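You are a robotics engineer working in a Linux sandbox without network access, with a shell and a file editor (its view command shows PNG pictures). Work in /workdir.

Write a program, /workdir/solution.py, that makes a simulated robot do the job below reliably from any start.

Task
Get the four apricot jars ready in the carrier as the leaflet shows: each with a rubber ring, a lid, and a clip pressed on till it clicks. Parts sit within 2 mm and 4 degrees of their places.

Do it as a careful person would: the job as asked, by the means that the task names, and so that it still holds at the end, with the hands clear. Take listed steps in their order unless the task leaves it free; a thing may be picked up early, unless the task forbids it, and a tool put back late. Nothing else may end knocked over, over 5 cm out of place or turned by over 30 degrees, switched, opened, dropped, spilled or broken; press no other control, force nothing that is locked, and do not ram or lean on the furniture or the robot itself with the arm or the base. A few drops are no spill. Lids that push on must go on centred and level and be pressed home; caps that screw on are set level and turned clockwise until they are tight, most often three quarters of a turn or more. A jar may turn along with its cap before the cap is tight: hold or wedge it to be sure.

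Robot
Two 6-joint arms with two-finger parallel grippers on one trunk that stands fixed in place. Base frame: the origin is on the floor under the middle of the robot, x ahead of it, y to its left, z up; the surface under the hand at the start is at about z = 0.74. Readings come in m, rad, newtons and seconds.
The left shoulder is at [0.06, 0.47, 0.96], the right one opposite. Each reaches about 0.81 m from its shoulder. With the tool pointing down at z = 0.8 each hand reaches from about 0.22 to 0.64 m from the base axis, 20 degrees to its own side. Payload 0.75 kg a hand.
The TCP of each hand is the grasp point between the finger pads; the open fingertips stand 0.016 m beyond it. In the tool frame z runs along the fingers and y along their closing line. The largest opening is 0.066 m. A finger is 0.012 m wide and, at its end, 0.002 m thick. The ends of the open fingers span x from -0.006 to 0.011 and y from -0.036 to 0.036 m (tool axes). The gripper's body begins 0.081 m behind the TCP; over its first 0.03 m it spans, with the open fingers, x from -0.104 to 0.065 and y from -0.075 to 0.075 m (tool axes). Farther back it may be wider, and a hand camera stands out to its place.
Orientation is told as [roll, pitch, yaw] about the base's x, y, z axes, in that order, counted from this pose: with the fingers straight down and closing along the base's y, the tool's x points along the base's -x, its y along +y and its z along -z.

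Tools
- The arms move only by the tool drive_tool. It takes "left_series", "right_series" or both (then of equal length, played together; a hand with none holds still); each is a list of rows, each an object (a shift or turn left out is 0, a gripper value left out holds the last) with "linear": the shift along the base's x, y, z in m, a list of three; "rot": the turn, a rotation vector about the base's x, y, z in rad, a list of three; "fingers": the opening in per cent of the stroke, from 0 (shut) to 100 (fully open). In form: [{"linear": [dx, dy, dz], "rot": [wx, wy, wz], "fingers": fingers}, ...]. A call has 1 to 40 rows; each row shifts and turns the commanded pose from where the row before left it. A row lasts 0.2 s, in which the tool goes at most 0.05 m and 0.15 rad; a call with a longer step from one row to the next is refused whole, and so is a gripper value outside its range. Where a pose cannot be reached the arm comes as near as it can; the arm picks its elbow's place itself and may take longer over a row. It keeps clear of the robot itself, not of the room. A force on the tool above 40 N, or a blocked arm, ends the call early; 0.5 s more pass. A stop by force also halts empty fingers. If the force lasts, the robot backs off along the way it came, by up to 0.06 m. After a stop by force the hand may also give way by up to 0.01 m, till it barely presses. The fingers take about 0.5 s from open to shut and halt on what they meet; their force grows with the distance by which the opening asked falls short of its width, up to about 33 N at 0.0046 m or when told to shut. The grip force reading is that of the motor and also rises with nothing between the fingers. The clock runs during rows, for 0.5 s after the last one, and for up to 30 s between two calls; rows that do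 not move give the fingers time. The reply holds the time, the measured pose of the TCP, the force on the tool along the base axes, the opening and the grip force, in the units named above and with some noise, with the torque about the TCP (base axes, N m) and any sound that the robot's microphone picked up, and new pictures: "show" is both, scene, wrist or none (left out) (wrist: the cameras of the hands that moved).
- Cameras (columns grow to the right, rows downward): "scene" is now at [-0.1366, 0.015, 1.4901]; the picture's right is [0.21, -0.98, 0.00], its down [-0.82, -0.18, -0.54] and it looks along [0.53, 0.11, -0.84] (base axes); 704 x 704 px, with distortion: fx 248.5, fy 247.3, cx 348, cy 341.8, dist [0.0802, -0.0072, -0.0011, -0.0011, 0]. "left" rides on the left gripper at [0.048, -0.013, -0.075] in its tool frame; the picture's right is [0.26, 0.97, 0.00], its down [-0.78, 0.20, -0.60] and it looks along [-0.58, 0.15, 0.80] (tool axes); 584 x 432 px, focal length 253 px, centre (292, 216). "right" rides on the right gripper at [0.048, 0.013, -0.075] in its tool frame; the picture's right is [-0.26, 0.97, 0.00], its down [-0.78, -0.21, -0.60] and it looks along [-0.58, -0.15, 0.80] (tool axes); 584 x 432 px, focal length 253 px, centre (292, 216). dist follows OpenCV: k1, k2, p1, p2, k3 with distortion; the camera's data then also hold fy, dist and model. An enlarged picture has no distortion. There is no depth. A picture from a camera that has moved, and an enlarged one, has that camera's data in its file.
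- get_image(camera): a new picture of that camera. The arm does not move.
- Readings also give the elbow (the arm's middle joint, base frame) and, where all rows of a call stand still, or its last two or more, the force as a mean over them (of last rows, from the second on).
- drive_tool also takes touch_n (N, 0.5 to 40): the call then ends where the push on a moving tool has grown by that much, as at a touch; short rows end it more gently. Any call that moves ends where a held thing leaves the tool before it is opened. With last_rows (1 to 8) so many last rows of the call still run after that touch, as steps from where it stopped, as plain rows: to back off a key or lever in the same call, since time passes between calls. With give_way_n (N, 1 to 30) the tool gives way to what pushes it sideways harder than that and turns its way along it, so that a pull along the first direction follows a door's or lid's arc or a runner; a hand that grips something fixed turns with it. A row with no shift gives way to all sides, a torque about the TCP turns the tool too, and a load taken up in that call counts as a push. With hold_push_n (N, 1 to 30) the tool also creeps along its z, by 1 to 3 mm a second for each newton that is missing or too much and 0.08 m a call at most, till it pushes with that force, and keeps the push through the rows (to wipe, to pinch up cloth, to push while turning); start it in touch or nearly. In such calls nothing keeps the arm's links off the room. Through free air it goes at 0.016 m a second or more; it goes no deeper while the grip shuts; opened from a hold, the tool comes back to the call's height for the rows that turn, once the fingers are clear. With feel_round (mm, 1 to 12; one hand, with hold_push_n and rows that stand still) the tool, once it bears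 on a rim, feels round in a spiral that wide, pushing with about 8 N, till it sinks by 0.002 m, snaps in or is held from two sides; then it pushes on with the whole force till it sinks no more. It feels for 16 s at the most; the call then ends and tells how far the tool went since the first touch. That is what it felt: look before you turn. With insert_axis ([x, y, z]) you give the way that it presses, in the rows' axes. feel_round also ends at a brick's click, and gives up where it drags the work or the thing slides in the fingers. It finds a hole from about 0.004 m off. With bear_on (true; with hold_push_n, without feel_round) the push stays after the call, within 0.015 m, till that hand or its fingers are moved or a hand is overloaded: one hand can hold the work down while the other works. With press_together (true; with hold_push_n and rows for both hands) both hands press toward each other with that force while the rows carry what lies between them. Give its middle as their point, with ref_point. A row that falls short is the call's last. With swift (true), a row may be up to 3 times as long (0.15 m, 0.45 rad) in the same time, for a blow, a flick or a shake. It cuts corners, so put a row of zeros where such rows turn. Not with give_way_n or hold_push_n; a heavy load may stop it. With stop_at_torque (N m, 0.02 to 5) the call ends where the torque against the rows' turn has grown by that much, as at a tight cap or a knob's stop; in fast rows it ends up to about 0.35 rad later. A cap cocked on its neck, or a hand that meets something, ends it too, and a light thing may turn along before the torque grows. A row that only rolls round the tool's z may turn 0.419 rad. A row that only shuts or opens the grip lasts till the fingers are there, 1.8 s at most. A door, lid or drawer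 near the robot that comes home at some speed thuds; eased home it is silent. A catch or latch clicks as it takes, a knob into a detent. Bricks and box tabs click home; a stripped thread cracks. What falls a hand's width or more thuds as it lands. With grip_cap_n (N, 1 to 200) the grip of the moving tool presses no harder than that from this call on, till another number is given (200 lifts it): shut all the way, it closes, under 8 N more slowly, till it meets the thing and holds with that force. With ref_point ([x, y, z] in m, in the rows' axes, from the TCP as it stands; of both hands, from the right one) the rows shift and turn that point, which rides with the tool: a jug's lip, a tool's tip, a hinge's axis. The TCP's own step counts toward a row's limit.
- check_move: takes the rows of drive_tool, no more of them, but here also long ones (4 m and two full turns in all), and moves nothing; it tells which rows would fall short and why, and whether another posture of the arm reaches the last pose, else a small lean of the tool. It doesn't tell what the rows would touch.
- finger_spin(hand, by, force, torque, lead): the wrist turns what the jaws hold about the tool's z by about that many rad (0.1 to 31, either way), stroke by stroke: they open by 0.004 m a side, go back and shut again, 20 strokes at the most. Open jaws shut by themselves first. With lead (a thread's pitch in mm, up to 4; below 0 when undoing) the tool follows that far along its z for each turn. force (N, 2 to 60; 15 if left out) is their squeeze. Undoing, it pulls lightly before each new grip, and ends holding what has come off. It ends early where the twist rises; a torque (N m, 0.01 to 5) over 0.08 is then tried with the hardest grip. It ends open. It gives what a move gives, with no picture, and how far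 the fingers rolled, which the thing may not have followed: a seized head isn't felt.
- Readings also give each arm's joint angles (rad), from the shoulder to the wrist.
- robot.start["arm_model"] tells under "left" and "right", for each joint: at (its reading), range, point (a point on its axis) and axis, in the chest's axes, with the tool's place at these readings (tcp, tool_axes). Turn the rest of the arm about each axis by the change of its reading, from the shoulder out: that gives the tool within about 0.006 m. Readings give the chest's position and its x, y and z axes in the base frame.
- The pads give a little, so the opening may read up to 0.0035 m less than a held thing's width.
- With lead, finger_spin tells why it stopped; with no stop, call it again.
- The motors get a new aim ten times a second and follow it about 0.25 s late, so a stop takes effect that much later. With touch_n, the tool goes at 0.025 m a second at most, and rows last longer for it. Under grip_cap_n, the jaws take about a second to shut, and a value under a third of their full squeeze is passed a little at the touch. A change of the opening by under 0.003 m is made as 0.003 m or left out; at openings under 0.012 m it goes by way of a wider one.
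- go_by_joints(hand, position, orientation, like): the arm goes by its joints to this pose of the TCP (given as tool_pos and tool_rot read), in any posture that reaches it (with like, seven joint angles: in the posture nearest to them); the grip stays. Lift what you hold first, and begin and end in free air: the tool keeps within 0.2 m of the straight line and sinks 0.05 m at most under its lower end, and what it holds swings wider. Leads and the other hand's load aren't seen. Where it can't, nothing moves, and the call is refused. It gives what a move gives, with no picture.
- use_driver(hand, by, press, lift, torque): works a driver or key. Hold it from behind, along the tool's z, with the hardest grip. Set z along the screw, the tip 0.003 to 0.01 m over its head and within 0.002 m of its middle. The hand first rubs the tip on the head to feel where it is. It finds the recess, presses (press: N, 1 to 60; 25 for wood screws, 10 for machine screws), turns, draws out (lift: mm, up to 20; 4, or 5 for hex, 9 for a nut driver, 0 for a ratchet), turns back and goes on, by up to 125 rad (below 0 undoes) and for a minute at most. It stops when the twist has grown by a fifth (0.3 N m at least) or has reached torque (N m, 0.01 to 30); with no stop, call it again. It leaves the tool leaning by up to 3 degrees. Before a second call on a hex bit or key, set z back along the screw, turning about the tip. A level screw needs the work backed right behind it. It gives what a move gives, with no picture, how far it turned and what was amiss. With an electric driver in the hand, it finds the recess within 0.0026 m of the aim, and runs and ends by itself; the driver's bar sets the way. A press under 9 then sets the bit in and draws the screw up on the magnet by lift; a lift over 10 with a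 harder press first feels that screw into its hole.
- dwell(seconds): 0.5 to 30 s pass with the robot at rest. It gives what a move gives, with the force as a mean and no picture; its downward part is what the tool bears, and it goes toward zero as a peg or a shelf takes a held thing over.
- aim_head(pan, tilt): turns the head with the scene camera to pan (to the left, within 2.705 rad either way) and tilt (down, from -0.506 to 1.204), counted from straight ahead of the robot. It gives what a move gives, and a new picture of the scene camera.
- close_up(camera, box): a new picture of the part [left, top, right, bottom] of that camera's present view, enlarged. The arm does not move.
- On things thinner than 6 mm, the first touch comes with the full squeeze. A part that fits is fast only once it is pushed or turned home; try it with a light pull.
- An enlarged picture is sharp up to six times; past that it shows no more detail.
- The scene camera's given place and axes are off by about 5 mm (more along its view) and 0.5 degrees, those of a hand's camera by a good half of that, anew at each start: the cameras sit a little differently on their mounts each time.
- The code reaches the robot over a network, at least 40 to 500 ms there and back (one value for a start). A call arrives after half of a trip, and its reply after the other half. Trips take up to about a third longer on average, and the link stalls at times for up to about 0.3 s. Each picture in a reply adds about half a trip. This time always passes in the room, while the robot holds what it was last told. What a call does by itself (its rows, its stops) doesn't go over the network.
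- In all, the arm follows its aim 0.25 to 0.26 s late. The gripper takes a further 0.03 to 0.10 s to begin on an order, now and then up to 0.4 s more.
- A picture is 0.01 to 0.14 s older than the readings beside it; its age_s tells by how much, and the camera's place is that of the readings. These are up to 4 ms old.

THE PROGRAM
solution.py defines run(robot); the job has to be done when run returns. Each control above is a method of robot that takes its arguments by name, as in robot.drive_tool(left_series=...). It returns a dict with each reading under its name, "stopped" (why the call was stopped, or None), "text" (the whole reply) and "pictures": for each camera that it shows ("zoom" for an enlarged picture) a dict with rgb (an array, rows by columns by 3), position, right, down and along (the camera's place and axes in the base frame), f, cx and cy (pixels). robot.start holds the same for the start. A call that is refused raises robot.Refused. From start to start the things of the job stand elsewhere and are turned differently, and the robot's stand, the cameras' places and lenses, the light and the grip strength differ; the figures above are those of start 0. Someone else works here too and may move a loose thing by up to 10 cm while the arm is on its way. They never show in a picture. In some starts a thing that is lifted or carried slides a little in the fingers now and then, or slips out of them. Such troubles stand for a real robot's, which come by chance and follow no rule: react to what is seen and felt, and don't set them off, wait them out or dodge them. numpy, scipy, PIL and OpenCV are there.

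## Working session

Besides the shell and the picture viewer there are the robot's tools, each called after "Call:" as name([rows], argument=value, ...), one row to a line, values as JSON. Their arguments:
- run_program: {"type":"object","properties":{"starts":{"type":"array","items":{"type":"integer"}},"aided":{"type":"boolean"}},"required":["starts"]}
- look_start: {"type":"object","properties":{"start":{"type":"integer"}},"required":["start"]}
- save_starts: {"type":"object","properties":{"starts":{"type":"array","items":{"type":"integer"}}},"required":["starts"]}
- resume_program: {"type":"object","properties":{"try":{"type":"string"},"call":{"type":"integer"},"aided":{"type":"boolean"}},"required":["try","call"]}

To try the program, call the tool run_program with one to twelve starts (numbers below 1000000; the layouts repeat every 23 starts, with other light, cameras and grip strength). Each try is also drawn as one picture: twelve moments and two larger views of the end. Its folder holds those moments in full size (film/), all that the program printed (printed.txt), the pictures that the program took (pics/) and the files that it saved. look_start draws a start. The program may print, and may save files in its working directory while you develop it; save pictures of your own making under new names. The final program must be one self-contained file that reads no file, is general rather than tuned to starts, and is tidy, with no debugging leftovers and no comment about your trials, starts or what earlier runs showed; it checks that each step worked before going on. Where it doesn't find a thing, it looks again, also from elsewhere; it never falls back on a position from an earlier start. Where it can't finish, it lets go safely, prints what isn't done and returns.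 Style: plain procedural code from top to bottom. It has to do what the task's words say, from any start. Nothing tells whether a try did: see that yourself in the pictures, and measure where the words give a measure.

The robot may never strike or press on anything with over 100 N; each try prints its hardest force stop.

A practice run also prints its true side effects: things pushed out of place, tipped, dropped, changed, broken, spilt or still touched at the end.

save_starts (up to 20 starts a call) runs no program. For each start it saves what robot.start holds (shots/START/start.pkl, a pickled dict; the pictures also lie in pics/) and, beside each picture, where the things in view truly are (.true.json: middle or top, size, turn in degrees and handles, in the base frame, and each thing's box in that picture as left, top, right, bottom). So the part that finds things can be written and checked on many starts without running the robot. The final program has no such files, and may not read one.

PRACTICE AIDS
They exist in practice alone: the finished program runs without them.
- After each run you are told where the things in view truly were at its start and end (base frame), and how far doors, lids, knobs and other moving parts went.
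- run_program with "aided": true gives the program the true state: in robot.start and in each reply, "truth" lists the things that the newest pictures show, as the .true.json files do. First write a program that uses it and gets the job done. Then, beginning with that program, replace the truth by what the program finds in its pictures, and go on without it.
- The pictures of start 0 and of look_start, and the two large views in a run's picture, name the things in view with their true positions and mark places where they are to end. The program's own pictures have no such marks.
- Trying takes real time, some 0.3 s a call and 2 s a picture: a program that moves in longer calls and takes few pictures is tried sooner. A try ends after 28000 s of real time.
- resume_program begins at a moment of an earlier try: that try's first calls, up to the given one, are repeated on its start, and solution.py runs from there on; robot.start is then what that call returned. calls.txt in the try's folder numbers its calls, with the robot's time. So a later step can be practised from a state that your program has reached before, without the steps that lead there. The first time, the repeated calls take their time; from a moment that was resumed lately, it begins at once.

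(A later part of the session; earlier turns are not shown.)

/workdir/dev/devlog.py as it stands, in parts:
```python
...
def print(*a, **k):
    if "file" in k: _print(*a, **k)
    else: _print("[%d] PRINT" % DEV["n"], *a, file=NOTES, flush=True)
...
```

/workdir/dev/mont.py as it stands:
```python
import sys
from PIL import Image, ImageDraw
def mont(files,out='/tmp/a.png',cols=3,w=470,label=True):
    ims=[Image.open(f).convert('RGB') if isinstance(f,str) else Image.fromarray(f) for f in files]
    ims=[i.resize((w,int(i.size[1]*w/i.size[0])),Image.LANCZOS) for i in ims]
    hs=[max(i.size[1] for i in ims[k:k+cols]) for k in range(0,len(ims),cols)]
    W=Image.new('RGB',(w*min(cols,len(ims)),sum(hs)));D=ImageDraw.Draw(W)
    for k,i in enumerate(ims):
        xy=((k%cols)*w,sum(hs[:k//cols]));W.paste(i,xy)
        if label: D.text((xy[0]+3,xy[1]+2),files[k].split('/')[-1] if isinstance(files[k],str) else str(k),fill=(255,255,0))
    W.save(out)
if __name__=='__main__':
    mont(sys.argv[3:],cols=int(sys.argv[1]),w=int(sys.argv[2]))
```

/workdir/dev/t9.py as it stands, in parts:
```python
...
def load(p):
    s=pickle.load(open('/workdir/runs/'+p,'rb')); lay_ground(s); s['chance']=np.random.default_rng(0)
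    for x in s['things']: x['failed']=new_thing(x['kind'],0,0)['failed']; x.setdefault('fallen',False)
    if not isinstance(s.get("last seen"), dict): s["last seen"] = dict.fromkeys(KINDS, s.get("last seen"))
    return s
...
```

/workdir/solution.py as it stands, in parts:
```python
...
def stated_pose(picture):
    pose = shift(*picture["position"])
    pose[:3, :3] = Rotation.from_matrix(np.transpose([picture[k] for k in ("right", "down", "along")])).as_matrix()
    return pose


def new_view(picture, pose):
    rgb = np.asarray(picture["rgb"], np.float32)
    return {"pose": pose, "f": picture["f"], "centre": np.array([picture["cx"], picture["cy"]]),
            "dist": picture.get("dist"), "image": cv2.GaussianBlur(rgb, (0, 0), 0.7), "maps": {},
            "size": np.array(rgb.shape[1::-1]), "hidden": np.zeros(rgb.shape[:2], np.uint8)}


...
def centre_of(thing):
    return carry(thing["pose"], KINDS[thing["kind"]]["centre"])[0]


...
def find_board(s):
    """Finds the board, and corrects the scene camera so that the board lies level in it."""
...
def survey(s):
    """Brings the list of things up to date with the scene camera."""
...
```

```bash
cd /workdir && cat dev/lib.py | head -40; cat > dev/t127.py <<'E'
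import sys, json, time, faulthandler, resource
faulthandler.enable(); faulthandler.dump_traceback_later(100, exit=True)
import numpy as np
from PIL import Image
sys.path.insert(0,'/workdir/runs/048_start127')
import solution as S
D='/workdir/runs/048_start127/pics/'
def pic(n):
    d=json.load(open(D+n+'.json')); d['rgb']=np.array(Image.open(D+n+'.png').convert('RGB')); return d
class R:
    class Refused(Exception): pass
    def __init__(s): s.n=7
    def aim_head(s,**k): return {'pictures':{'scene':pic('006_scene')}}
    def close_up(s,**k):
        s.n+=1; return {'pictures':{'zoom':pic('%03d_zoom'%(s.n-1))}}
p=pic('000_scene')
from collections import Counter
s={"robot":R(),"heard":"","things":[],"mirages":[],"tries":Counter(),"mends":Counter(),"scene":S.new_view(p,S.stated_pose(p))}
t=time.time()
S.find_board(s); print('board',s['board'][:3,3],time.time()-t, resource.getrusage(0).ru_maxrss/1000)
S.survey(s); print(time.time()-t, resource.getrusage(0).ru_maxrss/1000)
for x in s['things']: print(x['kind'],np.round(S.centre_of(x),3))
E
python3 dev/t127.py
```

```text
import glob, pickle, json, sys, os
exec("".join(open(f).read() for f in sorted(glob.glob('/workdir/src/[a-z]_*.py'))))
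np.set_printoptions(precision=4, suppress=True, linewidth=170)
def note(*a,quiet=False): pass
where=vs=shot=mm=lambda *a:''
from PIL import Image
sys.path.insert(0,'/workdir/dev')
from mont import mont
def loadpic(f):
    c=json.load(open(f.replace('.png','.json')))
    c['rgb']=np.array(Image.open(f).convert('RGB'))
    return c
def runpics(run):
    F=[f for f in sorted(glob.glob(run+'/pics/*.png'),key=lambda f:int(os.path.basename(f).split('_')[0])) if not os.path.basename(f).startswith('000')]
    if os.path.exists(run+'/log.pkl'): N=[d['n'] for d in pickle.load(open(run+'/log.pkl','rb')) for _ in range(d['npics'])]
    else: N=[int(l.split()[0]) for l in open(run+'/calls.txt') if l.split()[-1] in ('close_up','get_image','aim_head')]
    return dict(zip(N,F[len(F)-len(N):]))
def shots(run):
    P=runpics(run); S=pickle.load(open(run+'/shots.pkl','rb'))
    for sh in S: sh['file']=P[sh['n']]; sh['run']=run
    return S
def view_of(sh,hidden=True):
    w=new_view(loadpic(sh['file']),sh['cam']); w['tool']=sh['tool']
    if hidden: w['hidden']=np.unpackbits(sh['hidden'])[:w['hidden'].size].reshape(w['hidden'].shape)
    return w
def draw(view,items,scale=1,box=None,label=None,step=1):
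    im=np.ascontiguousarray(view['image'].clip(0,255).astype(np.uint8))
    im[view['hidden']>0]=im[view['hidden']>0]//2+np.array([0,0,80],np.uint8)
    o=np.zeros(2)
    if box is not None:
        b=np.round(box).astype(int); pad=cv2.copyMakeBorder(im,2000,2000,2000,2000,cv2.BORDER_CONSTANT); im=np.ascontiguousarray(pad[b[1]+2000:b[3]+2000,b[0]+2000:b[2]+2000]); o=b[:2]
    im=cv2.resize(im,None,fx=scale,fy=scale,interpolation=cv2.INTER_CUBIC)
    for shape,pose in items:
        e=outline_in(view,shape,pose); at,n=trace(view,e,pose)
        idx,nn,off,_=match_edges(view,e,pose,1.5); ok=np.zeros(len(e),bool); ok[idx]=np.abs(off)<0.9
        for p,g in zip(at[::step].clip(-999,9999),ok[::step]): cv2.circle(im,tuple(np.round(((p-o)*scale-0.5)*4).astype(int)),4,(0,255,0) if g else (255,0,255),-1,cv2.LINE_AA,2)
    if label: cv2.putText(im,str(label),(3,12),0,0.4,(255,255,0),1,cv2.LINE_AA)
    return im
def sheet(ims,cols,path='/tmp/a.png'):
    h=max(i.shape[0] for i in ims); w=max(i.shape[1] for i in ims); rows=-(-len(ims)//cols); out=np.zeros((rows*h,cols*w,3),np.uint8)
board [0.53487588 0.0814733  0.74246192] 0.5609409809112549 173.828
15.800851821899414 431.296
jar [0.522 0.282 0.791]
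jar [0.663 0.349 0.791]
jar [0.522 0.372 0.791]
jar [0.618 0.438 0.791]
ring [ 0.568 -0.084  0.753]
ring [ 0.568 -0.159  0.752]
ring [ 0.64  -0.159  0.753]
ring [ 0.641 -0.084  0.752]
lid [ 0.639 -0.249  0.747]
lid [ 0.491 -0.248  0.747]
lid [ 0.567 -0.248  0.747]
lid [ 0.491 -0.168  0.747]
clip [0.488 0.448 0.749]
clip [ 0.325 -0.079  0.739]
clip [0.396 0.349 0.745]
clip [0.55  0.466 0.746]
```

```bash
cd /workdir && for d in runs/048_*; do echo $d $(stat -c %y $d/pics/000_scene.png | cut -c12-19) $(stat -c %y $d/film.png | cut -c12-19) $(stat -c %y $d/calls.txt | cut -c12-19); done; ls -la --time-style=full-iso runs/048_start127/pics | cut -c24-; cat src/g_travel.py
```

```text
runs/048_start116 00:00:00 00:00:00 00:00:00
runs/048_start117 00:00:00 00:00:00 00:00:00
runs/048_start118 00:00:00 00:00:00 00:00:00
runs/048_start119 00:00:00 00:00:00 00:00:00
runs/048_start120 00:00:00 00:00:00 00:00:00
runs/048_start121 00:00:00 00:00:00 00:00:00
runs/048_start122 00:00:00 00:00:00 00:00:00
runs/048_start123 00:00:00 00:00:00 00:00:00
runs/048_start124 00:00:00 00:00:00 00:00:00
runs/048_start125 00:00:00 00:00:00 00:00:00
runs/048_start126 00:00:00 00:00:00 00:00:00
runs/048_start127 00:00:00 00:00:00 00:00:00

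t   4096 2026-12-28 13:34:57.113637525 +0000 .
t   4096 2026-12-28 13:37:54.920997319 +0000 ..
t    198 1970-01-01 00:00:00.000000000 +0000 000_left.json
t 401907 1970-01-01 00:00:00.000000000 +0000 000_left.png
t    201 1970-01-01 00:00:00.000000000 +0000 000_right.json
t 358259 1970-01-01 00:00:00.000000000 +0000 000_right.png
t    277 1970-01-01 00:00:00.000000000 +0000 000_scene.json
t 740995 1970-01-01 00:00:00.000000000 +0000 000_scene.png
t    276 1970-01-01 00:00:00.000000000 +0000 006_scene.json
t 736161 1970-01-01 00:00:00.000000000 +0000 006_scene.png
t    196 1970-01-01 00:00:00.000000000 +0000 007_zoom.json
t 719916 1970-01-01 00:00:00.000000000 +0000 007_zoom.png
t    198 1970-01-01 00:00:00.000000000 +0000 008_zoom.json
t 662799 1970-01-01 00:00:00.000000000 +0000 008_zoom.png
t    197 1970-01-01 00:00:00.000000000 +0000 009_zoom.json
t 701034 1970-01-01 00:00:00.000000000 +0000 009_zoom.png
t    197 1970-01-01 00:00:00.000000000 +0000 010_zoom.json
t 675565 1970-01-01 00:00:00.000000000 +0000 010_zoom.png
t    198 1970-01-01 00:00:00.000000000 +0000 011_zoom.json
t 663163 1970-01-01 00:00:00.000000000 +0000 011_zoom.png
t    197 1970-01-01 00:00:00.000000000 +0000 012_zoom.json
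t 701056 1970-01-01 00:00:00.000000000 +0000 012_zoom.png
t    197 1970-01-01 00:00:00.000000000 +0000 013_zoom.json
t 676109 1970-01-01 00:00:00.000000000 +0000 013_zoom.png


# ---------------------------------------------------------------- getting about

def swept_body(arm, opening=None):
    """Points on the hand and on what it holds, in the tool's frame."""
    body = hand_body(arm["opening"] if opening is None else opening)
    if arm["load"] is None:
        return body
    held = KINDS[arm["load"]["kind"]]["body"]
    return np.vstack([body, carry(arm["hold"], held[::1 + len(held) // 250])])


def raised(arm, q, height, pull):
    """The joints for a tool pose that lies higher, and nearer to the shoulder by a share of that."""
    tool = tool_at(arm, q)
    toward = unit((SHOULDER[arm["hand"]] - tool[:3, 3]) * [1, 1, 0])
    return np.clip(joints_for(arm, shift(*height * (Z + pull * toward)) @ tool), JOINT_LOW - 0.02, JOINT_HIGH + 0.02)


def travel(s, arm, goal, opening=None, floor=0.0):
    """Goes to a posture by the lowest way that leaves ample room, or else just enough: up, across and down."""
    relief, body = relief_of(s, arm["load"], floor), swept_body(arm, opening)
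    if parked(arm):
        regain_aim(s, arm)

    def room(start, end):
        q = np.linspace(start, end, int(np.abs(end - start).max() / 0.025) + 2)
        torques = shoulder_torque(arm["hand"], q, burden(arm))
        overloaded = (torques[1:] > SHOULDER_LIMIT + 0.15).any() and end[1] < start[1]
        return clearance(relief, tool_at(arm, q), body) - arm["doubt"] - overloaded

    def rungs(q):
        found = [(0, q, room(q, q)[0])]
        for height, pull in zip(*grid((0.03, 0.06, 0.09, 0.12, 0.16, 0.21), (0.4, 0))):
            up = raised(arm, q, height, pull)
            way = room(q, up)
            if way[:, NEAR].min() > min(way[0, NEAR] - 0.002, 0.008):
                found.append((height, up, way[-1]))
        return found

    ways = [(a + b, up, down, np.minimum(over_start, over_goal))
            for ups in [rungs(arm["q"])] for b, down, over_goal in rungs(goal) for a, up, over_start in ups]
    for margin, spare in ((WIDE, 0.025), (NEAR, 0.012)):
        for _, up, down, ends in sorted(ways, key=lambda way: way[0]):
            if ends[margin] > spare and room(up, down)[:, margin].min() > spare:
                corners = [q for q, end in ((up, arm["q"]), (down, goal)) if q is not end]
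                return move(s, arm, [q for q in corners for _ in range(2)] + [goal], fingers=opening)
    raise Mishap("no clear way for the %s arm" % arm["hand"])


def way_out(tool):
    """The direction along the pads that is nearest to straight up."""
    return unit(Z - tool[2, 1] * tool[:3, 1])


def lifted(tool, height):
    return shift(*np.multiply.outer(way_out(tool), height)) @ tool


def clear_above(s, arm, tool, opening=None):
    """The lowest pose over a tool pose from which the arm can travel."""
    tools = lifted(tool, np.arange(0, 0.2, 0.006))
    room = clearance(relief_of(s, arm["load"]), tools, swept_body(arm, opening))[:, NEAR]
    return tools[(room > 0.014 + arm["doubt"]).argmax()]


def approach(s, arm, tool, opening=None):
    travel(s, arm, joints_for(arm, clear_above(s, arm, tool, opening)), opening)
    glide(s, arm, tool)


def skirt_carrier(s, arm, tool):
    """Takes a load round the carrier, as far as the arm reaches, until the way to a tool pose is not across it."""
    middle = s["carrier"][:3, 3]
    start, end = [(pose @ arm["hold"])[:3, 3] - middle for pose in (tool_now(arm), tool)]
    first, last = np.arctan2(start[1], -start[0]), np.arctan2(end[1], -end[0])
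    round_by = np.sign(last - first) * max(0, abs(last - first) - 45 * DEG)
    count = int(np.ceil(abs(round_by) / (60 * DEG) - 0.15))
    postures = np.linspace(arm["q"], joints_for(arm, tool), count + 1)[1:]
    for angle, pose in zip(np.linspace(first, first + round_by, count + 1)[1:], tool_at(arm, postures)):
        place = middle + [-0.16 * np.cos(angle), 0.16 * np.sin(angle), start[2]]
        q = joints_for(arm, clear_above(s, arm, shift(*place - (pose @ arm["hold"])[:3, 3]) @ pose))
        if posture_costs(q) < 1.5:
            travel(s, arm, q)


def withdraw(s, arm):
    """Lifts the hand straight out from among the things."""
    for _ in range(4):
        tool = clear_above(s, arm, tool_now(arm))
        if apart(tool, tool_now(arm)) < 0.007:
            return
        glide(s, arm, tool)
    raise Mishap("the %s hand does not come free" % arm["hand"])


def haul(s, arm):
    """Drags a load that is too far out to be lifted toward the shoulder, with its near end raised like a sledge's."""
    tool = tool_now(arm)
    if shoulder_torque(arm["hand"], arm["q"], burden(arm)) > SHOULDER_LIMIT:
        inward = unit((SHOULDER[arm["hand"]] - tool[:3, 3]) * [1, 1, 0])
        tools = np.array([nudged(tool, np.r_[far * inward, min(7 * far, 0.2) * np.cross(inward, Z)])
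                          for far in np.arange(0.01, 0.2, 0.01)])
        rise = np.maximum.accumulate(0.003 - clearance(relief_of(s, arm["load"]), tools, swept_body(arm))[:, 0])
        q = joints_for(arm, shift(0, 0, rise) @ tools)
        end = (shoulder_torque(arm["hand"], q, burden(arm)) < SHOULDER_LIMIT - 0.3).argmax()
        if rise[end] > 0.045:
            raise Mishap("there is no room to draw the %s nearer" % arm["load"]["kind"])
        move(s, arm, q[:end + 1], 0.3)
        note("hauled", end + 1, mm(rise[:end + 1]), mm(gap(tool_at(arm, q[end]), tool_now(arm))), last(arm))


def park_joints(hand):
    side = np.sign(SHOULDER[hand][1])
    return solve_joints(hand, leaning([0.26, 0.53 * side, 1.08], 0.3 * side, 0.15))


def parked(arm):
    return np.abs(arm["q"] - park_joints(arm["hand"])).max() < 0.1


def park(s, arm, floor=0.0):
    if not parked(arm):
        withdraw(s, arm)
        travel(s, arm, park_joints(arm["hand"]), floor=floor)


def posture_costs(q):
    """Infinite where a joint is out of range, and high where the arm is stretched or the wrist is awkward."""
    strains = [8 * (q[..., 1] - 1.08), 5 * (0.95 - q[..., 2]), np.abs(q[..., 3]) - 1.2, 2 * (0.6 - q[..., 4]),
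               np.abs(q[..., 5]) - 2.4]
    return np.where(joint_room(q) > 0, (np.maximum(0, strains) ** 2).sum(0), np.inf)


def looking_postures(s, arm, points, distances, spare):
    """Postures in the clear from which the hand's camera sees one of some points, above its fingers.

    Gives their joints, and the direction of sight for each.
    """
    which, swing, tilt, roll, distance = grid(range(len(points)), np.arange(-75, 76, 25) * DEG,
                                              np.arange(-15, 76, 15) * DEG, np.arange(0, 360, 30) * DEG, distances)
    targets = points[which]
    tools = leaning(targets.T, bearing(arm["hand"], targets.T) + swing, tilt, roll)
    gaze = (tools @ arm["mount"])[:, :3, :3] @ unit(np.array([0, -0.4, 1]))
    tools[:, :3, 3] -= gaze * distance[:, None] + tools[:, :3, :3] @ arm["mount"][:3, 3]
    q = joints_for(arm, tools)
    good = np.flatnonzero((joint_room(q) > 0.05) & (gaze[:, 2] < -0.55) & (np.abs(q[:, 3]) < 1.8))
    good = good[clearance(relief_of(s), tools[good], hand_body(STROKE))[:, NEAR] > spare + arm["doubt"]]
    return q[good], gaze[good]


# ---------------------------------------------------------------- calibrating the arms

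def sight_board(s, view, board, reaches):
    """The board's pose in the frame of a hand's camera, with its weights; None if unclear."""
    spread = np.array([0.01] * 3 + [0.1] * 3)
    board, information, share, hits = fit_pose([view], board_shape, board, spread, reaches, s["board"])
    if share < 0.35 or hits < 80:
        return None
    covariance = 3 * np.linalg.inv(information + np.diag(spread ** -2))
    weights = np.linalg.cholesky(np.linalg.inv(covariance + np.diag([0.0002 ** 2] * 3 + [0.0005 ** 2] * 3))).T
    return {"q": view["q"], "board": inv(view["pose"]) @ board, "weights": weights}


def fit_errors(s, arm, sightings):
    """Fits the arm's errors to its sightings of the board; gives each sighting's misfit."""
    q = np.array([sighting["q"] for sighting in sightings])

    def misfits(errors):
        cameras = tool_at(arm, q, errors) @ mount(arm, errors)
        return np.concatenate([sighting["weights"] @ gap(s["board"], camera @ sighting["board"])
                               for sighting, camera in zip(sightings, cameras)])

    for width in (30, 10, 4, 2, 2):
        miss, slope = jacobian(misfits, arm["errors"])
        sizes = np.sqrt((miss.reshape(-1, 6) ** 2).mean(1))
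        weight = np.repeat(1 / (1 + (sizes / max(width, np.median(sizes))) ** 2) ** 2, 6)
        arm["errors"] = arm["errors"] - np.linalg.solve(
            slope.T @ (weight[:, None] * slope) + np.diag(ERROR_SIZES ** -2),
            slope.T @ (weight * miss) + arm["errors"] / ERROR_SIZES ** 2)
    return sizes


def unlike_postures(s, arm, count):
    """Postures for looking at the board that are as unlike each other as may be."""
    side = np.sign(SHOULDER[arm["hand"]][1])
    points = carry(s["board"], np.array([[-0.03, side * y, 0] for y in (0, 0.1, 0.2)]))
    q, gaze = looking_postures(s, arm, points, (0.22, 0.28), 0.02)
    q = q[gaze[:, 2] < -0.65]
    scaled, chosen = q * [3, 2, 2, 1.5, 1.5, 0.8], [np.abs(q - np.median(q, axis=0)).sum(1).argmin()]
    while len(chosen) < count:
        chosen.append(np.linalg.norm(scaled[:, None] - scaled[chosen], axis=2).min(1).argmax())
    return sorted(q[chosen], key=lambda posture: posture[5])


def calibrate(s, arm, count):
    """Looks at the board from some postures, and fits the arm's errors to what is seen."""
    postures, spread = unlike_postures(s, arm, count), np.array([0.002] * 3 + [0.055] * 3)
    views, sightings, arm["errors"] = [], [], np.zeros(len(ERROR_SIZES))
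    for posture in postures:
        travel(s, arm, posture)
        view = hand_view(s, arm)
        board = search_pose(view, board_shape, s["board"], view["pose"][:3, 3], spread, (5, 3, 2), 2000, 200)
        sightings.append(sight_board(s, view, board, (5, 4, 3, 2, 1.5)))
        views.append(dict(view, maps={}))
    for reaches in (None, (3, 2, 1.5), (1.5, 1.5)):
        if reaches:
            views = [dict(view, pose=tool_at(arm, view["q"]) @ mount(arm)) for view in views]
            sightings = [sight_board(s, screened(s, view), s["board"], reaches) for view in views]
        sightings = [sighting for sighting in sightings if sighting]
        if len(sightings) < 5:
            return
        sizes = fit_errors(s, arm, sightings)
    note("calibrated", arm["hand"], len(sizes), np.round(np.sort(sizes)[[len(sizes) // 2, -2, -1]], 1))
    if (sizes < 3).sum() >= 8:
        arm["doubt"] = CALIBRATED
```

```bash
cd /workdir && awk '$2>1300 && $2<2300' runs/048_start120/calls.txt | awk '{printf "%s:%d:%s ", $1,$2,substr($4,1,2)}' | fold -w 200 | head -40; cat dev/surv.py; cat dev/pics.py
```

```text
496:1303:dr 497:1304:cl 498:1305:cl 499:1306:cl 500:1308:go 501:1313:dr 502:1313:cl 503:1319:dr 504:1321:dr 505:1322:cl 506:1324:dr 507:1326:dr 508:1328:dr 509:1331:dr 510:1333:dr 511:1336:dr 512:1338
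:dr 513:1340:dr 514:1344:dr 515:1350:dr 516:1352:dr 517:1352:cl 518:1355:dr 519:1357:dr 520:1360:dr 521:1361:dr 522:1364:dr 523:1366:dr 524:1368:dr 525:1371:dr 526:1374:dr 527:1375:dr 528:1377:dr 529:
1379:dr 530:1386:dr 531:1386:cl 532:1393:dr 533:1393:cl 534:1394:cl 535:1395:cl 536:1399:go 537:1406:dr 538:1407:cl 539:1413:dr 540:1415:dr 541:1416:cl 542:1418:dr 543:1420:dr 544:1423:dr 545:1425:dr 
546:1428:dr 547:1430:dr 548:1432:dr 549:1435:dr 550:1437:dr 551:1439:dr 552:1443:dr 553:1447:dr 554:1450:dr 555:1450:cl 556:1452:dr 557:1455:dr 558:1457:dr 559:1459:dr 560:1461:dr 561:1463:dr 562:1464
:dr 563:1466:dr 564:1467:dr 565:1469:dr 566:1471:dr 567:1473:dr 568:1474:dr 569:1478:dr 570:1479:dr 571:1481:dr 572:1483:dr 573:1488:dr 574:1488:cl 575:1496:dr 576:1496:cl 577:1497:cl 578:1498:cl 579:
1501:go 580:1506:dr 581:1506:cl 582:1510:dr 583:1513:dr 584:1513:cl 585:1515:dr 586:1518:dr 587:1520:dr 588:1522:dr 589:1525:dr 590:1527:dr 591:1529:dr 592:1532:dr 593:1541:dr 594:1544:dr 595:1549:dr 
596:1551:dr 597:1551:cl 598:1554:dr 599:1556:dr 600:1559:dr 601:1561:dr 602:1563:dr 603:1566:dr 604:1568:dr 605:1571:dr 606:1573:dr 607:1575:dr 608:1577:dr 609:1578:dr 610:1580:dr 611:1582:dr 612:1583
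:dr 613:1586:dr 614:1587:dr 615:1589:dr 616:1591:dr 617:1595:dr 618:1595:cl 619:1603:dr 620:1603:cl 621:1604:cl 622:1605:cl 623:1607:go 624:1613:dr 625:1615:dr 626:1617:dr 627:1619:dr 628:1621:dr 629:
1624:dr 630:1626:dr 631:1629:dr 632:1631:dr 633:1633:dr 634:1635:dr 635:1638:dr 636:1641:dr 637:1642:dr 638:1644:dr 639:1646:dr 640:1651:dr 641:1652:cl 642:1658:dr 643:1658:cl 644:1659:cl 645:1660:cl 
646:1662:go 647:1667:dr 648:1670:dr 649:1671:dr 650:1674:dr 651:1676:dr 652:1679:dr 653:1681:dr 654:1684:dr 655:1686:dr 656:1688:dr 657:1689:dr 658:1692:dr 659:1694:dr 660:1697:dr 661:1699:dr 662:1700
:dr 663:1703:dr 664:1708:dr 665:1709:cl 666:1714:dr 667:1715:cl 668:1715:cl 669:1716:cl 670:1718:go 671:1724:dr 672:1726:dr 673:1728:dr 674:1731:dr 675:1733:dr 676:1735:dr 677:1737:dr 678:1740:dr 679:
1742:dr 680:1744:dr 681:1746:dr 682:1748:dr 683:1751:dr 684:1754:dr 685:1756:dr 686:1759:dr 687:1762:dr 688:1763:dr 689:1764:dr 690:1767:dr 691:1772:dr 692:1772:cl 693:1779:dr 694:1779:cl 695:1780:cl 
696:1781:cl 697:1783:go 698:1789:dr 699:1791:dr 700:1793:dr 701:1795:dr 702:1798:dr 703:1800:dr 704:1803:dr 705:1805:dr 706:1808:dr 707:1810:dr 708:1813:dr 709:1814:dr 710:1816:dr 711:1819:dr 712:1822
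:dr 713:1823:dr 714:1825:dr 715:1827:dr 716:1834:dr 717:1834:cl 718:1841:dr 719:1842:cl 720:1842:cl 721:1843:cl 722:1845:go 723:1851:dr 724:1853:dr 725:1855:dr 726:1858:dr 727:1860:dr 728:1862:dr 729:
1865:dr 730:1867:dr 731:1870:dr 732:1871:dr 733:1873:dr 734:1876:dr 735:1878:dr 736:1881:dr 737:1882:dr 738:1884:dr 739:1886:dr 740:1891:dr 741:1891:cl 742:1897:dr 743:1898:cl 744:1898:cl 745:1899:cl 
746:1901:go 747:1906:dr 748:1907:cl 749:1912:dr 750:1912:cl 751:1918:dr 752:1919:cl 753:1920:cl 754:1920:cl 755:1923:go 756:1928:dr 757:1930:dr 758:1932:dr 759:1934:dr 760:1937:dr 761:1939:dr 762:1942
:dr 763:1944:dr 764:1947:dr 765:1949:dr 766:1951:dr 767:1953:dr 768:1956:dr 769:1961:dr 770:1962:cl 771:1963:cl 772:1963:cl 773:1966:go 774:1970:dr 775:1971:cl 776:1974:dr 777:1977:dr 778:1977:cl 779:
1980:dr 780:1982:dr 781:1984:dr 782:1986:dr 783:1989:dr 784:1991:dr 785:1993:dr 786:2000:dr 787:2004:dr 788:2006:dr 789:2006:cl 790:2009:dr 791:2011:dr 792:2013:dr 793:2016:dr 794:2018:dr 795:2021:dr 
796:2023:dr 797:2026:dr 798:2028:dr 799:2029:dr 800:2031:dr 801:2033:dr 802:2035:dr 803:2036:dr 804:2038:dr 805:2040:dr 806:2042:dr 807:2044:dr 808:2048:dr 809:2048:cl 810:2056:dr 811:2056:cl 812:2057
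:cl 813:2058:cl 814:2060:go 815:2066:dr 816:2068:dr 817:2070:dr 818:2072:dr 819:2074:dr 820:2077:dr 821:2079:dr 822:2081:dr 823:2083:dr 824:2086:dr 825:2088:dr 826:2091:dr 827:2093:dr 828:2096:dr 829:
2098:dr 830:2100:dr 831:2102:dr 832:2105:dr 833:2110:dr 834:2110:cl 835:2116:dr 836:2116:cl 837:2117:cl 838:2118:cl 839:2120:go 840:2126:dr 841:2128:dr 842:2130:dr 843:2133:dr 844:2135:dr 845:2136:dr 
846:2139:dr 847:2141:dr 848:2143:dr 849:2146:dr 850:2148:dr 851:2149:dr 852:2152:dr 853:2157:dr 854:2158:cl 855:2164:dr 856:2164:cl 857:2165:cl 858:2166:cl 859:2168:go 860:2174:dr 861:2177:dr 862:2179
:dr 863:2181:dr 864:2183:dr 865:2186:dr 866:2188:dr 867:2190:dr 868:2192:dr 869:2194:dr 870:2197:dr 871:2199:dr 872:2201:dr 873:2202:dr 874:2205:dr 875:2210:dr 876:2211:cl 877:2217:dr 878:2218:cl 879:
2218:cl 880:2219:cl 881:2221:go 882:2227:dr 883:2229:dr 884:2231:dr 885:2234:dr 886:2236:dr 887:2239:dr 888:2241:dr 889:2243:dr 890:2246:dr 891:2247:dr 892:2249:dr 893:2252:dr 894:2254:dr 895:2257:dr 
896:2259:dr 897:2262:dr 898:2264:dr 899:2267:dr 900:2269:dr 901:2271:dr 902:2272:dr 903:2275:dr 904:2279:dr 905:2279:cl 906:2285:dr 907:2286:cl 908:2287:cl 909:2287:cl 910:2289:go 911:2295:dr 912:2296
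:cl # surv.py RUN from to [k]: the k-th tile of each survey
exec(open('/workdir/dev/lib.py').read())
run='/workdir/runs/'+sys.argv[1]; P=runpics(run); ims=[]; lo,hi=int(sys.argv[2]),int(sys.argv[3]); ks=[int(k) for k in sys.argv[4:]] or [0,1]
sc=[n for n in sorted(P) if Image.open(P[n]).size[0]==Image.open(P[n]).size[1]]
for n in sc:
    if lo<=n<=hi and n-1 not in sc and n+2 in sc:
        im=np.hstack([cv2.resize(np.array(Image.open(P[n+k]).convert('RGB')),(int(os.environ.get('W',230)),)*2,interpolation=cv2.INTER_AREA) for k in ks])
        cv2.putText(im,str(n),(3,14),0,0.5,(255,255,0),1,cv2.LINE_AA); ims.append(im)
sheet(ims,int(os.environ.get('C',3)))
exec(open('/workdir/dev/lib.py').read())
run='/workdir/runs/'+sys.argv[1]; P=runpics(run); ims=[]
scale=float(os.environ.get('S',0.6)); cols=int(os.environ.get('C',4))
for a in sys.argv[2:]:
    lo,hi=(map(int,a.split('-'))) if '-' in a else (int(a),int(a))
    for n in sorted(P):
        if lo<=n<=hi:
            im=np.array(Image.open(P[n]).convert('RGB')); f=scale*584/im.shape[1]; im=cv2.resize(im,None,fx=f,fy=f,interpolation=cv2.INTER_AREA)
            cv2.putText(im,str(n),(3,14),0,0.5,(255,255,0),1,cv2.LINE_AA); ims.append(im)
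sheet(ims,cols)
```

```bash
cd /workdir && W=300 C=5 python3 dev/surv.py 048_start120 1 1100 1 >/dev/null; W=300 C=5 python3 dev/surv.py 048_start120 570 900 1
```

```text
(no output)
```

View /tmp/a.png

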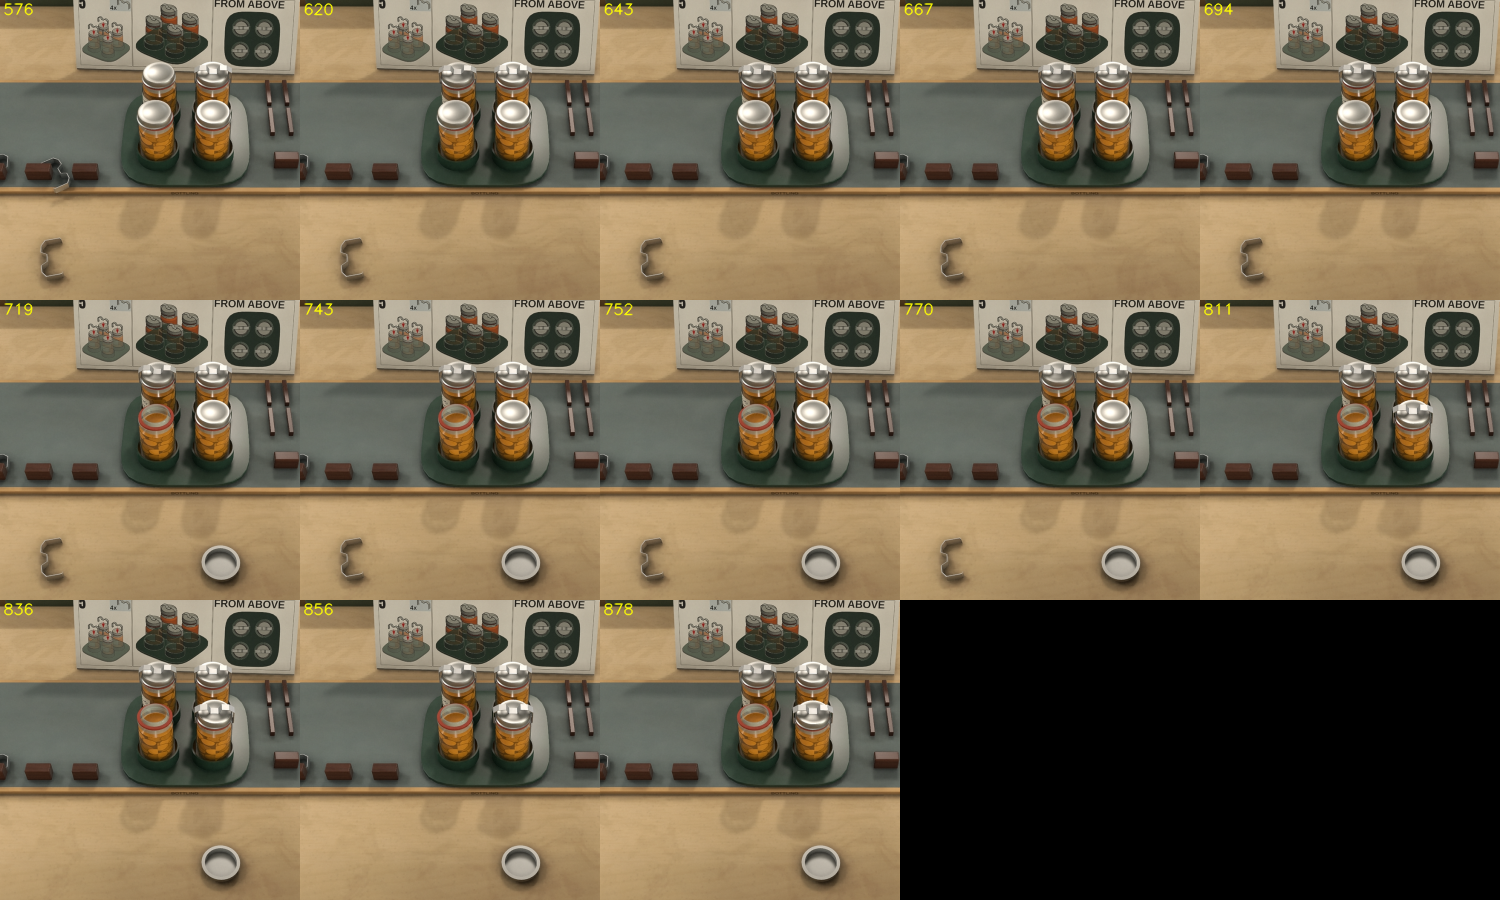

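```bash
cd /workdir && S=0.62 C=4 python3 dev/pics.py 048_start120 665 692 717 741 748 750 906-960; awk '$1>=905' runs/048_start120/calls.txt | awk '{printf "%s:%s ", $1,substr($4,1,2)}' | fold -w 200; cat src/h_plan.py
```

```text
905:cl 906:dr 907:cl 908:cl 909:cl 910:go 911:dr 912:cl 913:dr 914:dr 915:cl 916:dr 917:dr 918:dr 919:dr 920:dr 921:dr 922:dr 923:cl 924:dr 925:dr 926:dr 927:dr 928:dr 929:dr 930:dr 931:dr 932:dr 933:
dr 934:dr 935:dr 936:dr 937:dr 938:dr 939:dr 940:dr 941:dr 942:dr 943:dr 944:cl 945:dr 946:cl 947:cl 948:cl 949:go 950:dr 951:dr 952:dr 953:dr 954:dr 955:dr 956:dr 957:dr 958:dr 959:dr 960:dr 961:dr 9
62:dr 963:dr 964:dr 965:dr 966:dr 967:dr 968:dr 969:dr 970:dr 971:cl 972:dr 973:cl 974:cl 975:cl 976:go 977:dr 978:dr 979:dr 980:dr 981:dr 982:dr 983:dr 984:dr 985:dr 986:dr 987:dr 988:dr 989:dr 990:d
r 991:dr 992:dr 993:dr 994:dr 995:dr 996:dr 997:cl 998:dr 999:cl 1000:cl 1001:cl 1002:go 1003:dr 1004:dr 1005:dr 1006:dr 1007:dr 1008:dr 1009:dr 1010:dr 1011:dr 1012:dr 1013:dr 1014:dr 1015:dr 1016:dr
 1017:dr 1018:cl 1019:dr 1020:cl 1021:cl 1022:cl 1023:go 1024:dr 1025:dr 1026:dr 1027:dr 1028:dr 1029:dr 1030:dr 1031:dr 1032:dr 1033:dr 1034:dr 1035:dr 1036:dr 1037:dr 1038:dr 1039:dr 1040:cl 1041:dr
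 1042:cl 1043:cl 1044:cl 

# ---------------------------------------------------------------- choosing grips
#
# A grip is the tool's pose in a part's frame. It comes in as many versions as the part has turns about its
# axis that change nothing. A part that no grip takes from where it lies to its seat goes by way of the table.

PAD = np.array([0.0035, 0, 0.009])
TIP_CORNERS = np.array([[FINGER[0, 1], 0, FINGER[0, 0]], [FINGER[0, 2], 0, FINGER[0, 0]]])
RING_WALL = np.array([0, -(RING_INNER + RING_OUTER) / 2, 0])
NARROW = 0.016
HOP_COST, HAUL_COST = 3.0, 5.0


def new_grip(tool, width, cost=0.0, seats=True, force=FULL_GRIP):
    return {"tool": tool, "width": width, "opening": STROKE if width > NARROW else NARROW, "cost": cost, "seats": seats,
            "force": force}


def pad_grip(point, azimuth, tilt):
    return leaning(point, azimuth, tilt) @ shift(*-PAD)


def tip_grip(point, tilt, roll=0.0):
    """A grip with the lowest corner of the fingertips at the height of a point, and about over it."""
    tool = leaning(point, 0, tilt, roll)
    corners = carry(tool, TIP_CORNERS)
    low, lead = corners[corners[:, 2].argmin()], 0.6 * min(1, abs(tilt) / (30 * DEG))
    return shift(point[0] - lead * low[0] - (1 - lead) * corners[:, 0].mean(), 0, point[2] - low[2]) @ tool


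def clip_grip(point, tilt):
    """A grip with the pads across the clip's length, and with the fingertips short of its far rim."""
    tool, side = pad_grip(point, np.pi / 2, tilt), np.sign(np.sin(tilt))
    beyond = (side * carry(tool, TIP_CORNERS)[:, 1]).max() - CLIP_HALF_WIDTH + 0.0008
    return shift(0, -side * max(0, beyond) * (abs(np.sin(tilt)) > 0.4), 0) @ tool


def facet_grip(facet, aside, side, tilt, short):
    """A pinch from one of the clip's rims, to one side of a facet's middle, with the fingertips drawn back a little."""
    along = facet[-1] - facet[1]
    return (shift(*facet.mean(0)) @ spin(1, np.arctan2(along[0], along[2])) @ shift(0, -side * short, aside)
            @ clip_grip(0 * Z, side * tilt))


ALL_ROUND = np.r_[-165:181:15, 38, 52, 128, 142, -38, -52, -128, -142] * DEG
LEANS = np.array([-38, -28, -15, 0, 12, 22, 30, 37, 43, 48, 53]) * DEG
GRIPS = {
    "jar": [new_grip(pad_grip(height * Z, 0, tilt), 2 * JAR_RADIUS, cost)
            for height, cost in ((0.06, 0), (0.045, 0.3), (0.026, 1)) for tilt in ALL_ROUND]
    + [new_grip(pad_grip(0.045 * Z, 0, side * tilt * DEG) @ shift(0, 0, -0.003), 2 * JAR_RADIUS, 4, False)
       for side in (-1, 1) for tilt in (60, 75, 90, 105, 120)],
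    "ring": [new_grip(tip_grip(RING_WALL - (RING_HALF - 0.0003) * Z, tilt * np.cos(roll), roll),
                      RING_OUTER - RING_INNER) for tilt in LEANS for roll in (0, np.pi)]
    + [new_grip(shift(*RING_WALL) @ ON_SIDE @ pad_grip(0 * Z, azimuth, tilt * DEG), 2 * RING_HALF, 2, False)
       for azimuth in (0, np.pi) for tilt in (-40, -20, 0, 20, 40)],
    "lid": [new_grip(tip_grip(0.0025 * Z, tilt), 0.053) for tilt in LEANS]
    + [new_grip(shift(0, 0, LID_HEIGHT) @ UPSIDE_DOWN @ tip_grip(0.0025 * Z, tilt), 2 * LID_BRIM, 2, False)
       for tilt in np.r_[LEANS, 58 * DEG]],
    "clip": [new_grip(clip_grip(-0.006 * Z, tilt), 0.061) for tilt in ALL_ROUND]
    + [new_grip(facet_grip(CLIP_FACETS[facet], aside, side, tilt * DEG, short), 0, cost + 200 * short, False)
       for facet, aside, cost in ((1, 0, 2.5), (2, 0.0015, 4.5), (8, -0.0015, 4.5), (9, 0, 2.5))
       for side in (-1, 1) for tilt in (70, 90, 110) for short in (0, 0.005)],
}
SPINS = {"jar": turns(24), "ring": turns(24), "lid": turns(24), "clip": turns(2)}

# How a part lies when it is put on the table in between. A ring or a lid that is let go at a lean falls flat.
STOPOVER_LIES = {"jar": np.vstack([turns(1), turns(12) @ ON_SIDE]), "ring": turns(1), "lid": turns(1),
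                 "clip": np.vstack([turns(18) @ ON_SIDE, turns(3, np.pi) @ UPSIDE_DOWN])}
TOPPLING_LIES = turns(12) @ spin(1, 66 * DEG)


def ring_over(height, forward):
    """A ring over its seat, with its wall at a height over the lip, and its far side dipped."""
    dipped = shift(*RING_WALL) @ spin(0, -8 * DEG) @ shift(*-RING_WALL)
    return shift(0, forward, JAR_HEIGHT - FLANGE_TOP + height) @ dipped


# The poses, counted from its seat, by which each kind of part goes on.
WAYS_ON = {"jar": shift(0, 0, [0.032, 0.008, 0.0015]),
           "ring": np.array([ring_over(0.016, 0.002), ring_over(0.008, 0.001), ring_over(0.003, -0.0003)]),
           "lid": shift(0, 0, [0.02, 0.009, 0.001]),
           "clip": shift(0, 0, [0.031, 0.013, 0.002])}


def levelled(kind, pose):
    """A round part's pose, turned about its axis until its x axis is level."""
    return pose if kind == "clip" or abs(pose[2, 2]) > 0.9999 else pose @ spin(2, np.arctan2(-pose[2, 0], pose[2, 1]))


def tool_costs(arm, relief, tools, opening, weight, overload=np.inf):
    """What speaks against each tool pose: the arm's posture and load, the hand's lean and the want of room."""
    costs = np.full(len(tools), np.inf)
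    at = np.flatnonzero((tools[:, 2, 2] < -0.25) & (np.abs(tools[:, 2, 1]) < 0.75))
    if len(at):
        q = joints_for(arm, tools[at])
        excess = shoulder_torque(arm["hand"], q, weight) - SHOULDER_LIMIT
        costs[at] = (posture_costs(q) + 3 * (1 + tools[at, 2, 2]) ** 2
                     + np.interp(np.abs(tools[at, 2, 1]), (0, 0.25, 0.45, 0.5, 0.75), (0, 0.5, 1.6, 15, 20))
                     + np.where(joint_room(joints_for(arm, shift(0, 0, 0.035) @ tools[at])) > 0, 0, np.inf)
                     + np.where(excess > 0, overload + 3 * excess, 0))
        at = at[np.isfinite(costs[at])]
    if len(at):
        cramped = clearance(relief, tools[at], hand_body(opening)) <= -0.0012
        costs[at] += np.where(cramped, [np.inf, 2.5, 0.6, 0], 0).sum(1)
    return costs


def easiest(s, tools, opening, weight=0.0, costs=0.0):
    """The arm and the tool pose, out of many, against which the least speaks."""
    relief = relief_of(s)
    costs = costs + np.array([tool_costs(s[hand], relief, tools, opening, weight, HAUL_COST) for hand in HANDS])
    if np.isinf(costs.min()):
        raise Mishap("neither hand reaches there")
    hand, which = np.unravel_index(costs.argmin(), costs.shape)
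    return s[HANDS[hand]], tools[which]


def grip_costs(s, relief, kind, pose, way=np.eye(4), overload=np.inf):
    """The cost of each version of each grip for each arm, on a part at a pose."""
    grips, model = GRIPS[kind], KINDS[kind]
    tools = (levelled(kind, pose) @ SPINS[kind] @ way)[None] @ np.array([grip["tool"] for grip in grips])[:, None]
    costs = np.full((len(HANDS), *tools.shape[:2]), np.inf)
    for opening in {grip["opening"] for grip in grips}:
        same = [grip["opening"] == opening for grip in grips]
        for k, hand in enumerate(HANDS):
            some = tool_costs(s[hand], relief, tools[same].reshape(-1, 4, 4), opening, model["weight"], overload)
            costs[k, same] = some.reshape(-1, tools.shape[1])
    overhang = np.linalg.norm((carry(tools, PAD[None]) - carry(pose, model["centre"]))[..., 0, :2], axis=-1)
    return costs + 30 * model["weight"] * overhang + np.array([grip["cost"] for grip in grips])[:, None] / 2


def stopovers(s, relief, kind, lies):
    """Poses on free parts of the table in which a part can be put down."""
    model, patch = KINDS[kind], np.multiply.outer((0, 0.025, 0.045), spokes(16))
    spots = [spot for spot in s["spots"] if relief[cells_of(spot + patch)].max() < table_height(s) + 0.001]
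    lies = lies @ shift(*-model["centre"])
    lies = shift(0, 0, -carry(lies, model["body"])[..., 2].min(1)) @ lies
    return [shift(*spot) @ lie for spot in spots[:6] for lie in lies]


def start_costs(s, thing):
    """The cost of each grip on a thing as it lies. One that seems sunk into the table is taken to lie on it."""
    sunk = max(0, table_height(s) - body_of(thing)[:, 2].min())
    pose = shift(0, 0, sunk) @ thing["pose"]
    return grip_costs(s, relief_of(s, thing), thing["kind"], pose, overload=HAUL_COST) + thing["failed"]


def plan_hop(s, things, pocket):
    """The first move of the cheapest way to bring one of some things of a kind to its seat; None if there is no way."""
    kind, relief = things[0]["kind"], relief_of(s, things[0] if len(things) == 1 else None)
    goals = [seat_pose(s, kind, pocket)]
    ends = grip_costs(s, relief, kind, goals[0], WAYS_ON[kind][-1]).min(2)[None]
    ends[..., [not grip["seats"] for grip in GRIPS[kind]]] = np.inf
    starts = np.array([start_costs(s, thing) for thing in things])
    onward = np.zeros(1)
    if (starts.min(3) + ends).min() > HOP_COST + 1:
        goals += stopovers(s, relief, kind, STOPOVER_LIES[kind])
        if kind in ("ring", "lid") and all(thing["pose"][2, 2] < 0.7 for thing in things):
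            goals += [shift(0, 0, 0.015) @ goal for goal in stopovers(s, relief, kind, TOPPLING_LIES)]
        ends = np.concatenate([ends, *[grip_costs(s, relief, kind, goal).min(2)[None] for goal in goals[1:]]])
        hops = (ends[:, None] + ends[None]).min((2, 3)) + HOP_COST
        onward = np.r_[0, np.full(len(goals) - 1, np.inf)]
        for _ in range(3):
            onward = np.minimum(onward, (hops + onward).min(1))
    totals = starts.min(3)[:, None] + ends + onward[:, None, None]
    thing, goal, hand, grip = np.unravel_index(totals.argmin(), totals.shape)
    if np.isinf(totals.min()):
        return None
    version = starts[thing, hand, grip].argmin()
    tool = levelled(kind, things[thing]["pose"]) @ SPINS[kind][version] @ GRIPS[kind][grip]["tool"]
    return {"thing": things[thing], "arm": s[HANDS[hand]], "grip": GRIPS[kind][grip], "tool": tool, "goal": goals[goal],
            "pocket": pocket if goal == 0 else None, "choice": (hand, grip, version), "cost": totals.min()}


def plan_pinch(s, pocket, parts):
    """A grip on a jar's flange that pushes its ring and its lid, which are just as wide, flush with it.

    The fingers keep off a clip's legs. With no clip on, they press gently, or the ring may flip the lid off.
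    Among equal grips, each try takes another one.
    """
    jar = seated(s, "jar", pocket)
    offsets = np.array([carry(part["pose"], 0.012 * Z)[0] - centre_of(jar) for part in parts]) * [1, 1, 0]
    pinches = np.array([tip_grip((FLANGE_TOP - 0.006) * Z, tilt) for tilt in LEANS])
    tools = (shift(*jar["pose"][:3, 3] + offsets[-1] / 3) @ SPINS["jar"][:, None] @ pinches).reshape(-1, 4, 4)
    costs = np.abs(np.cross(tools[:, None, :3, 1], offsets)[..., 2]).max(1) / 0.0004
    costs += s["chance"].random(len(SPINS["jar"])).repeat(len(pinches))
    clipped = parts[-1]["kind"] == "clip"
    if clipped:
        costs[np.abs(tools[:, :3, 1] @ parts[-1]["pose"][:3, 0]) > np.cos(41 * DEG)] = np.inf
    arm, tool = easiest(s, tools, STROKE, KINDS["jar"]["weight"], costs)
    grip = new_grip(inv(jar["pose"]) @ tool, 2 * FLANGE_RADIUS, force=FULL_GRIP if clipped else GENTLE_GRIP)
    return {"thing": jar, "arm": arm, "grip": grip, "tool": tool, "goal": jar["pose"], "choice": None}
```

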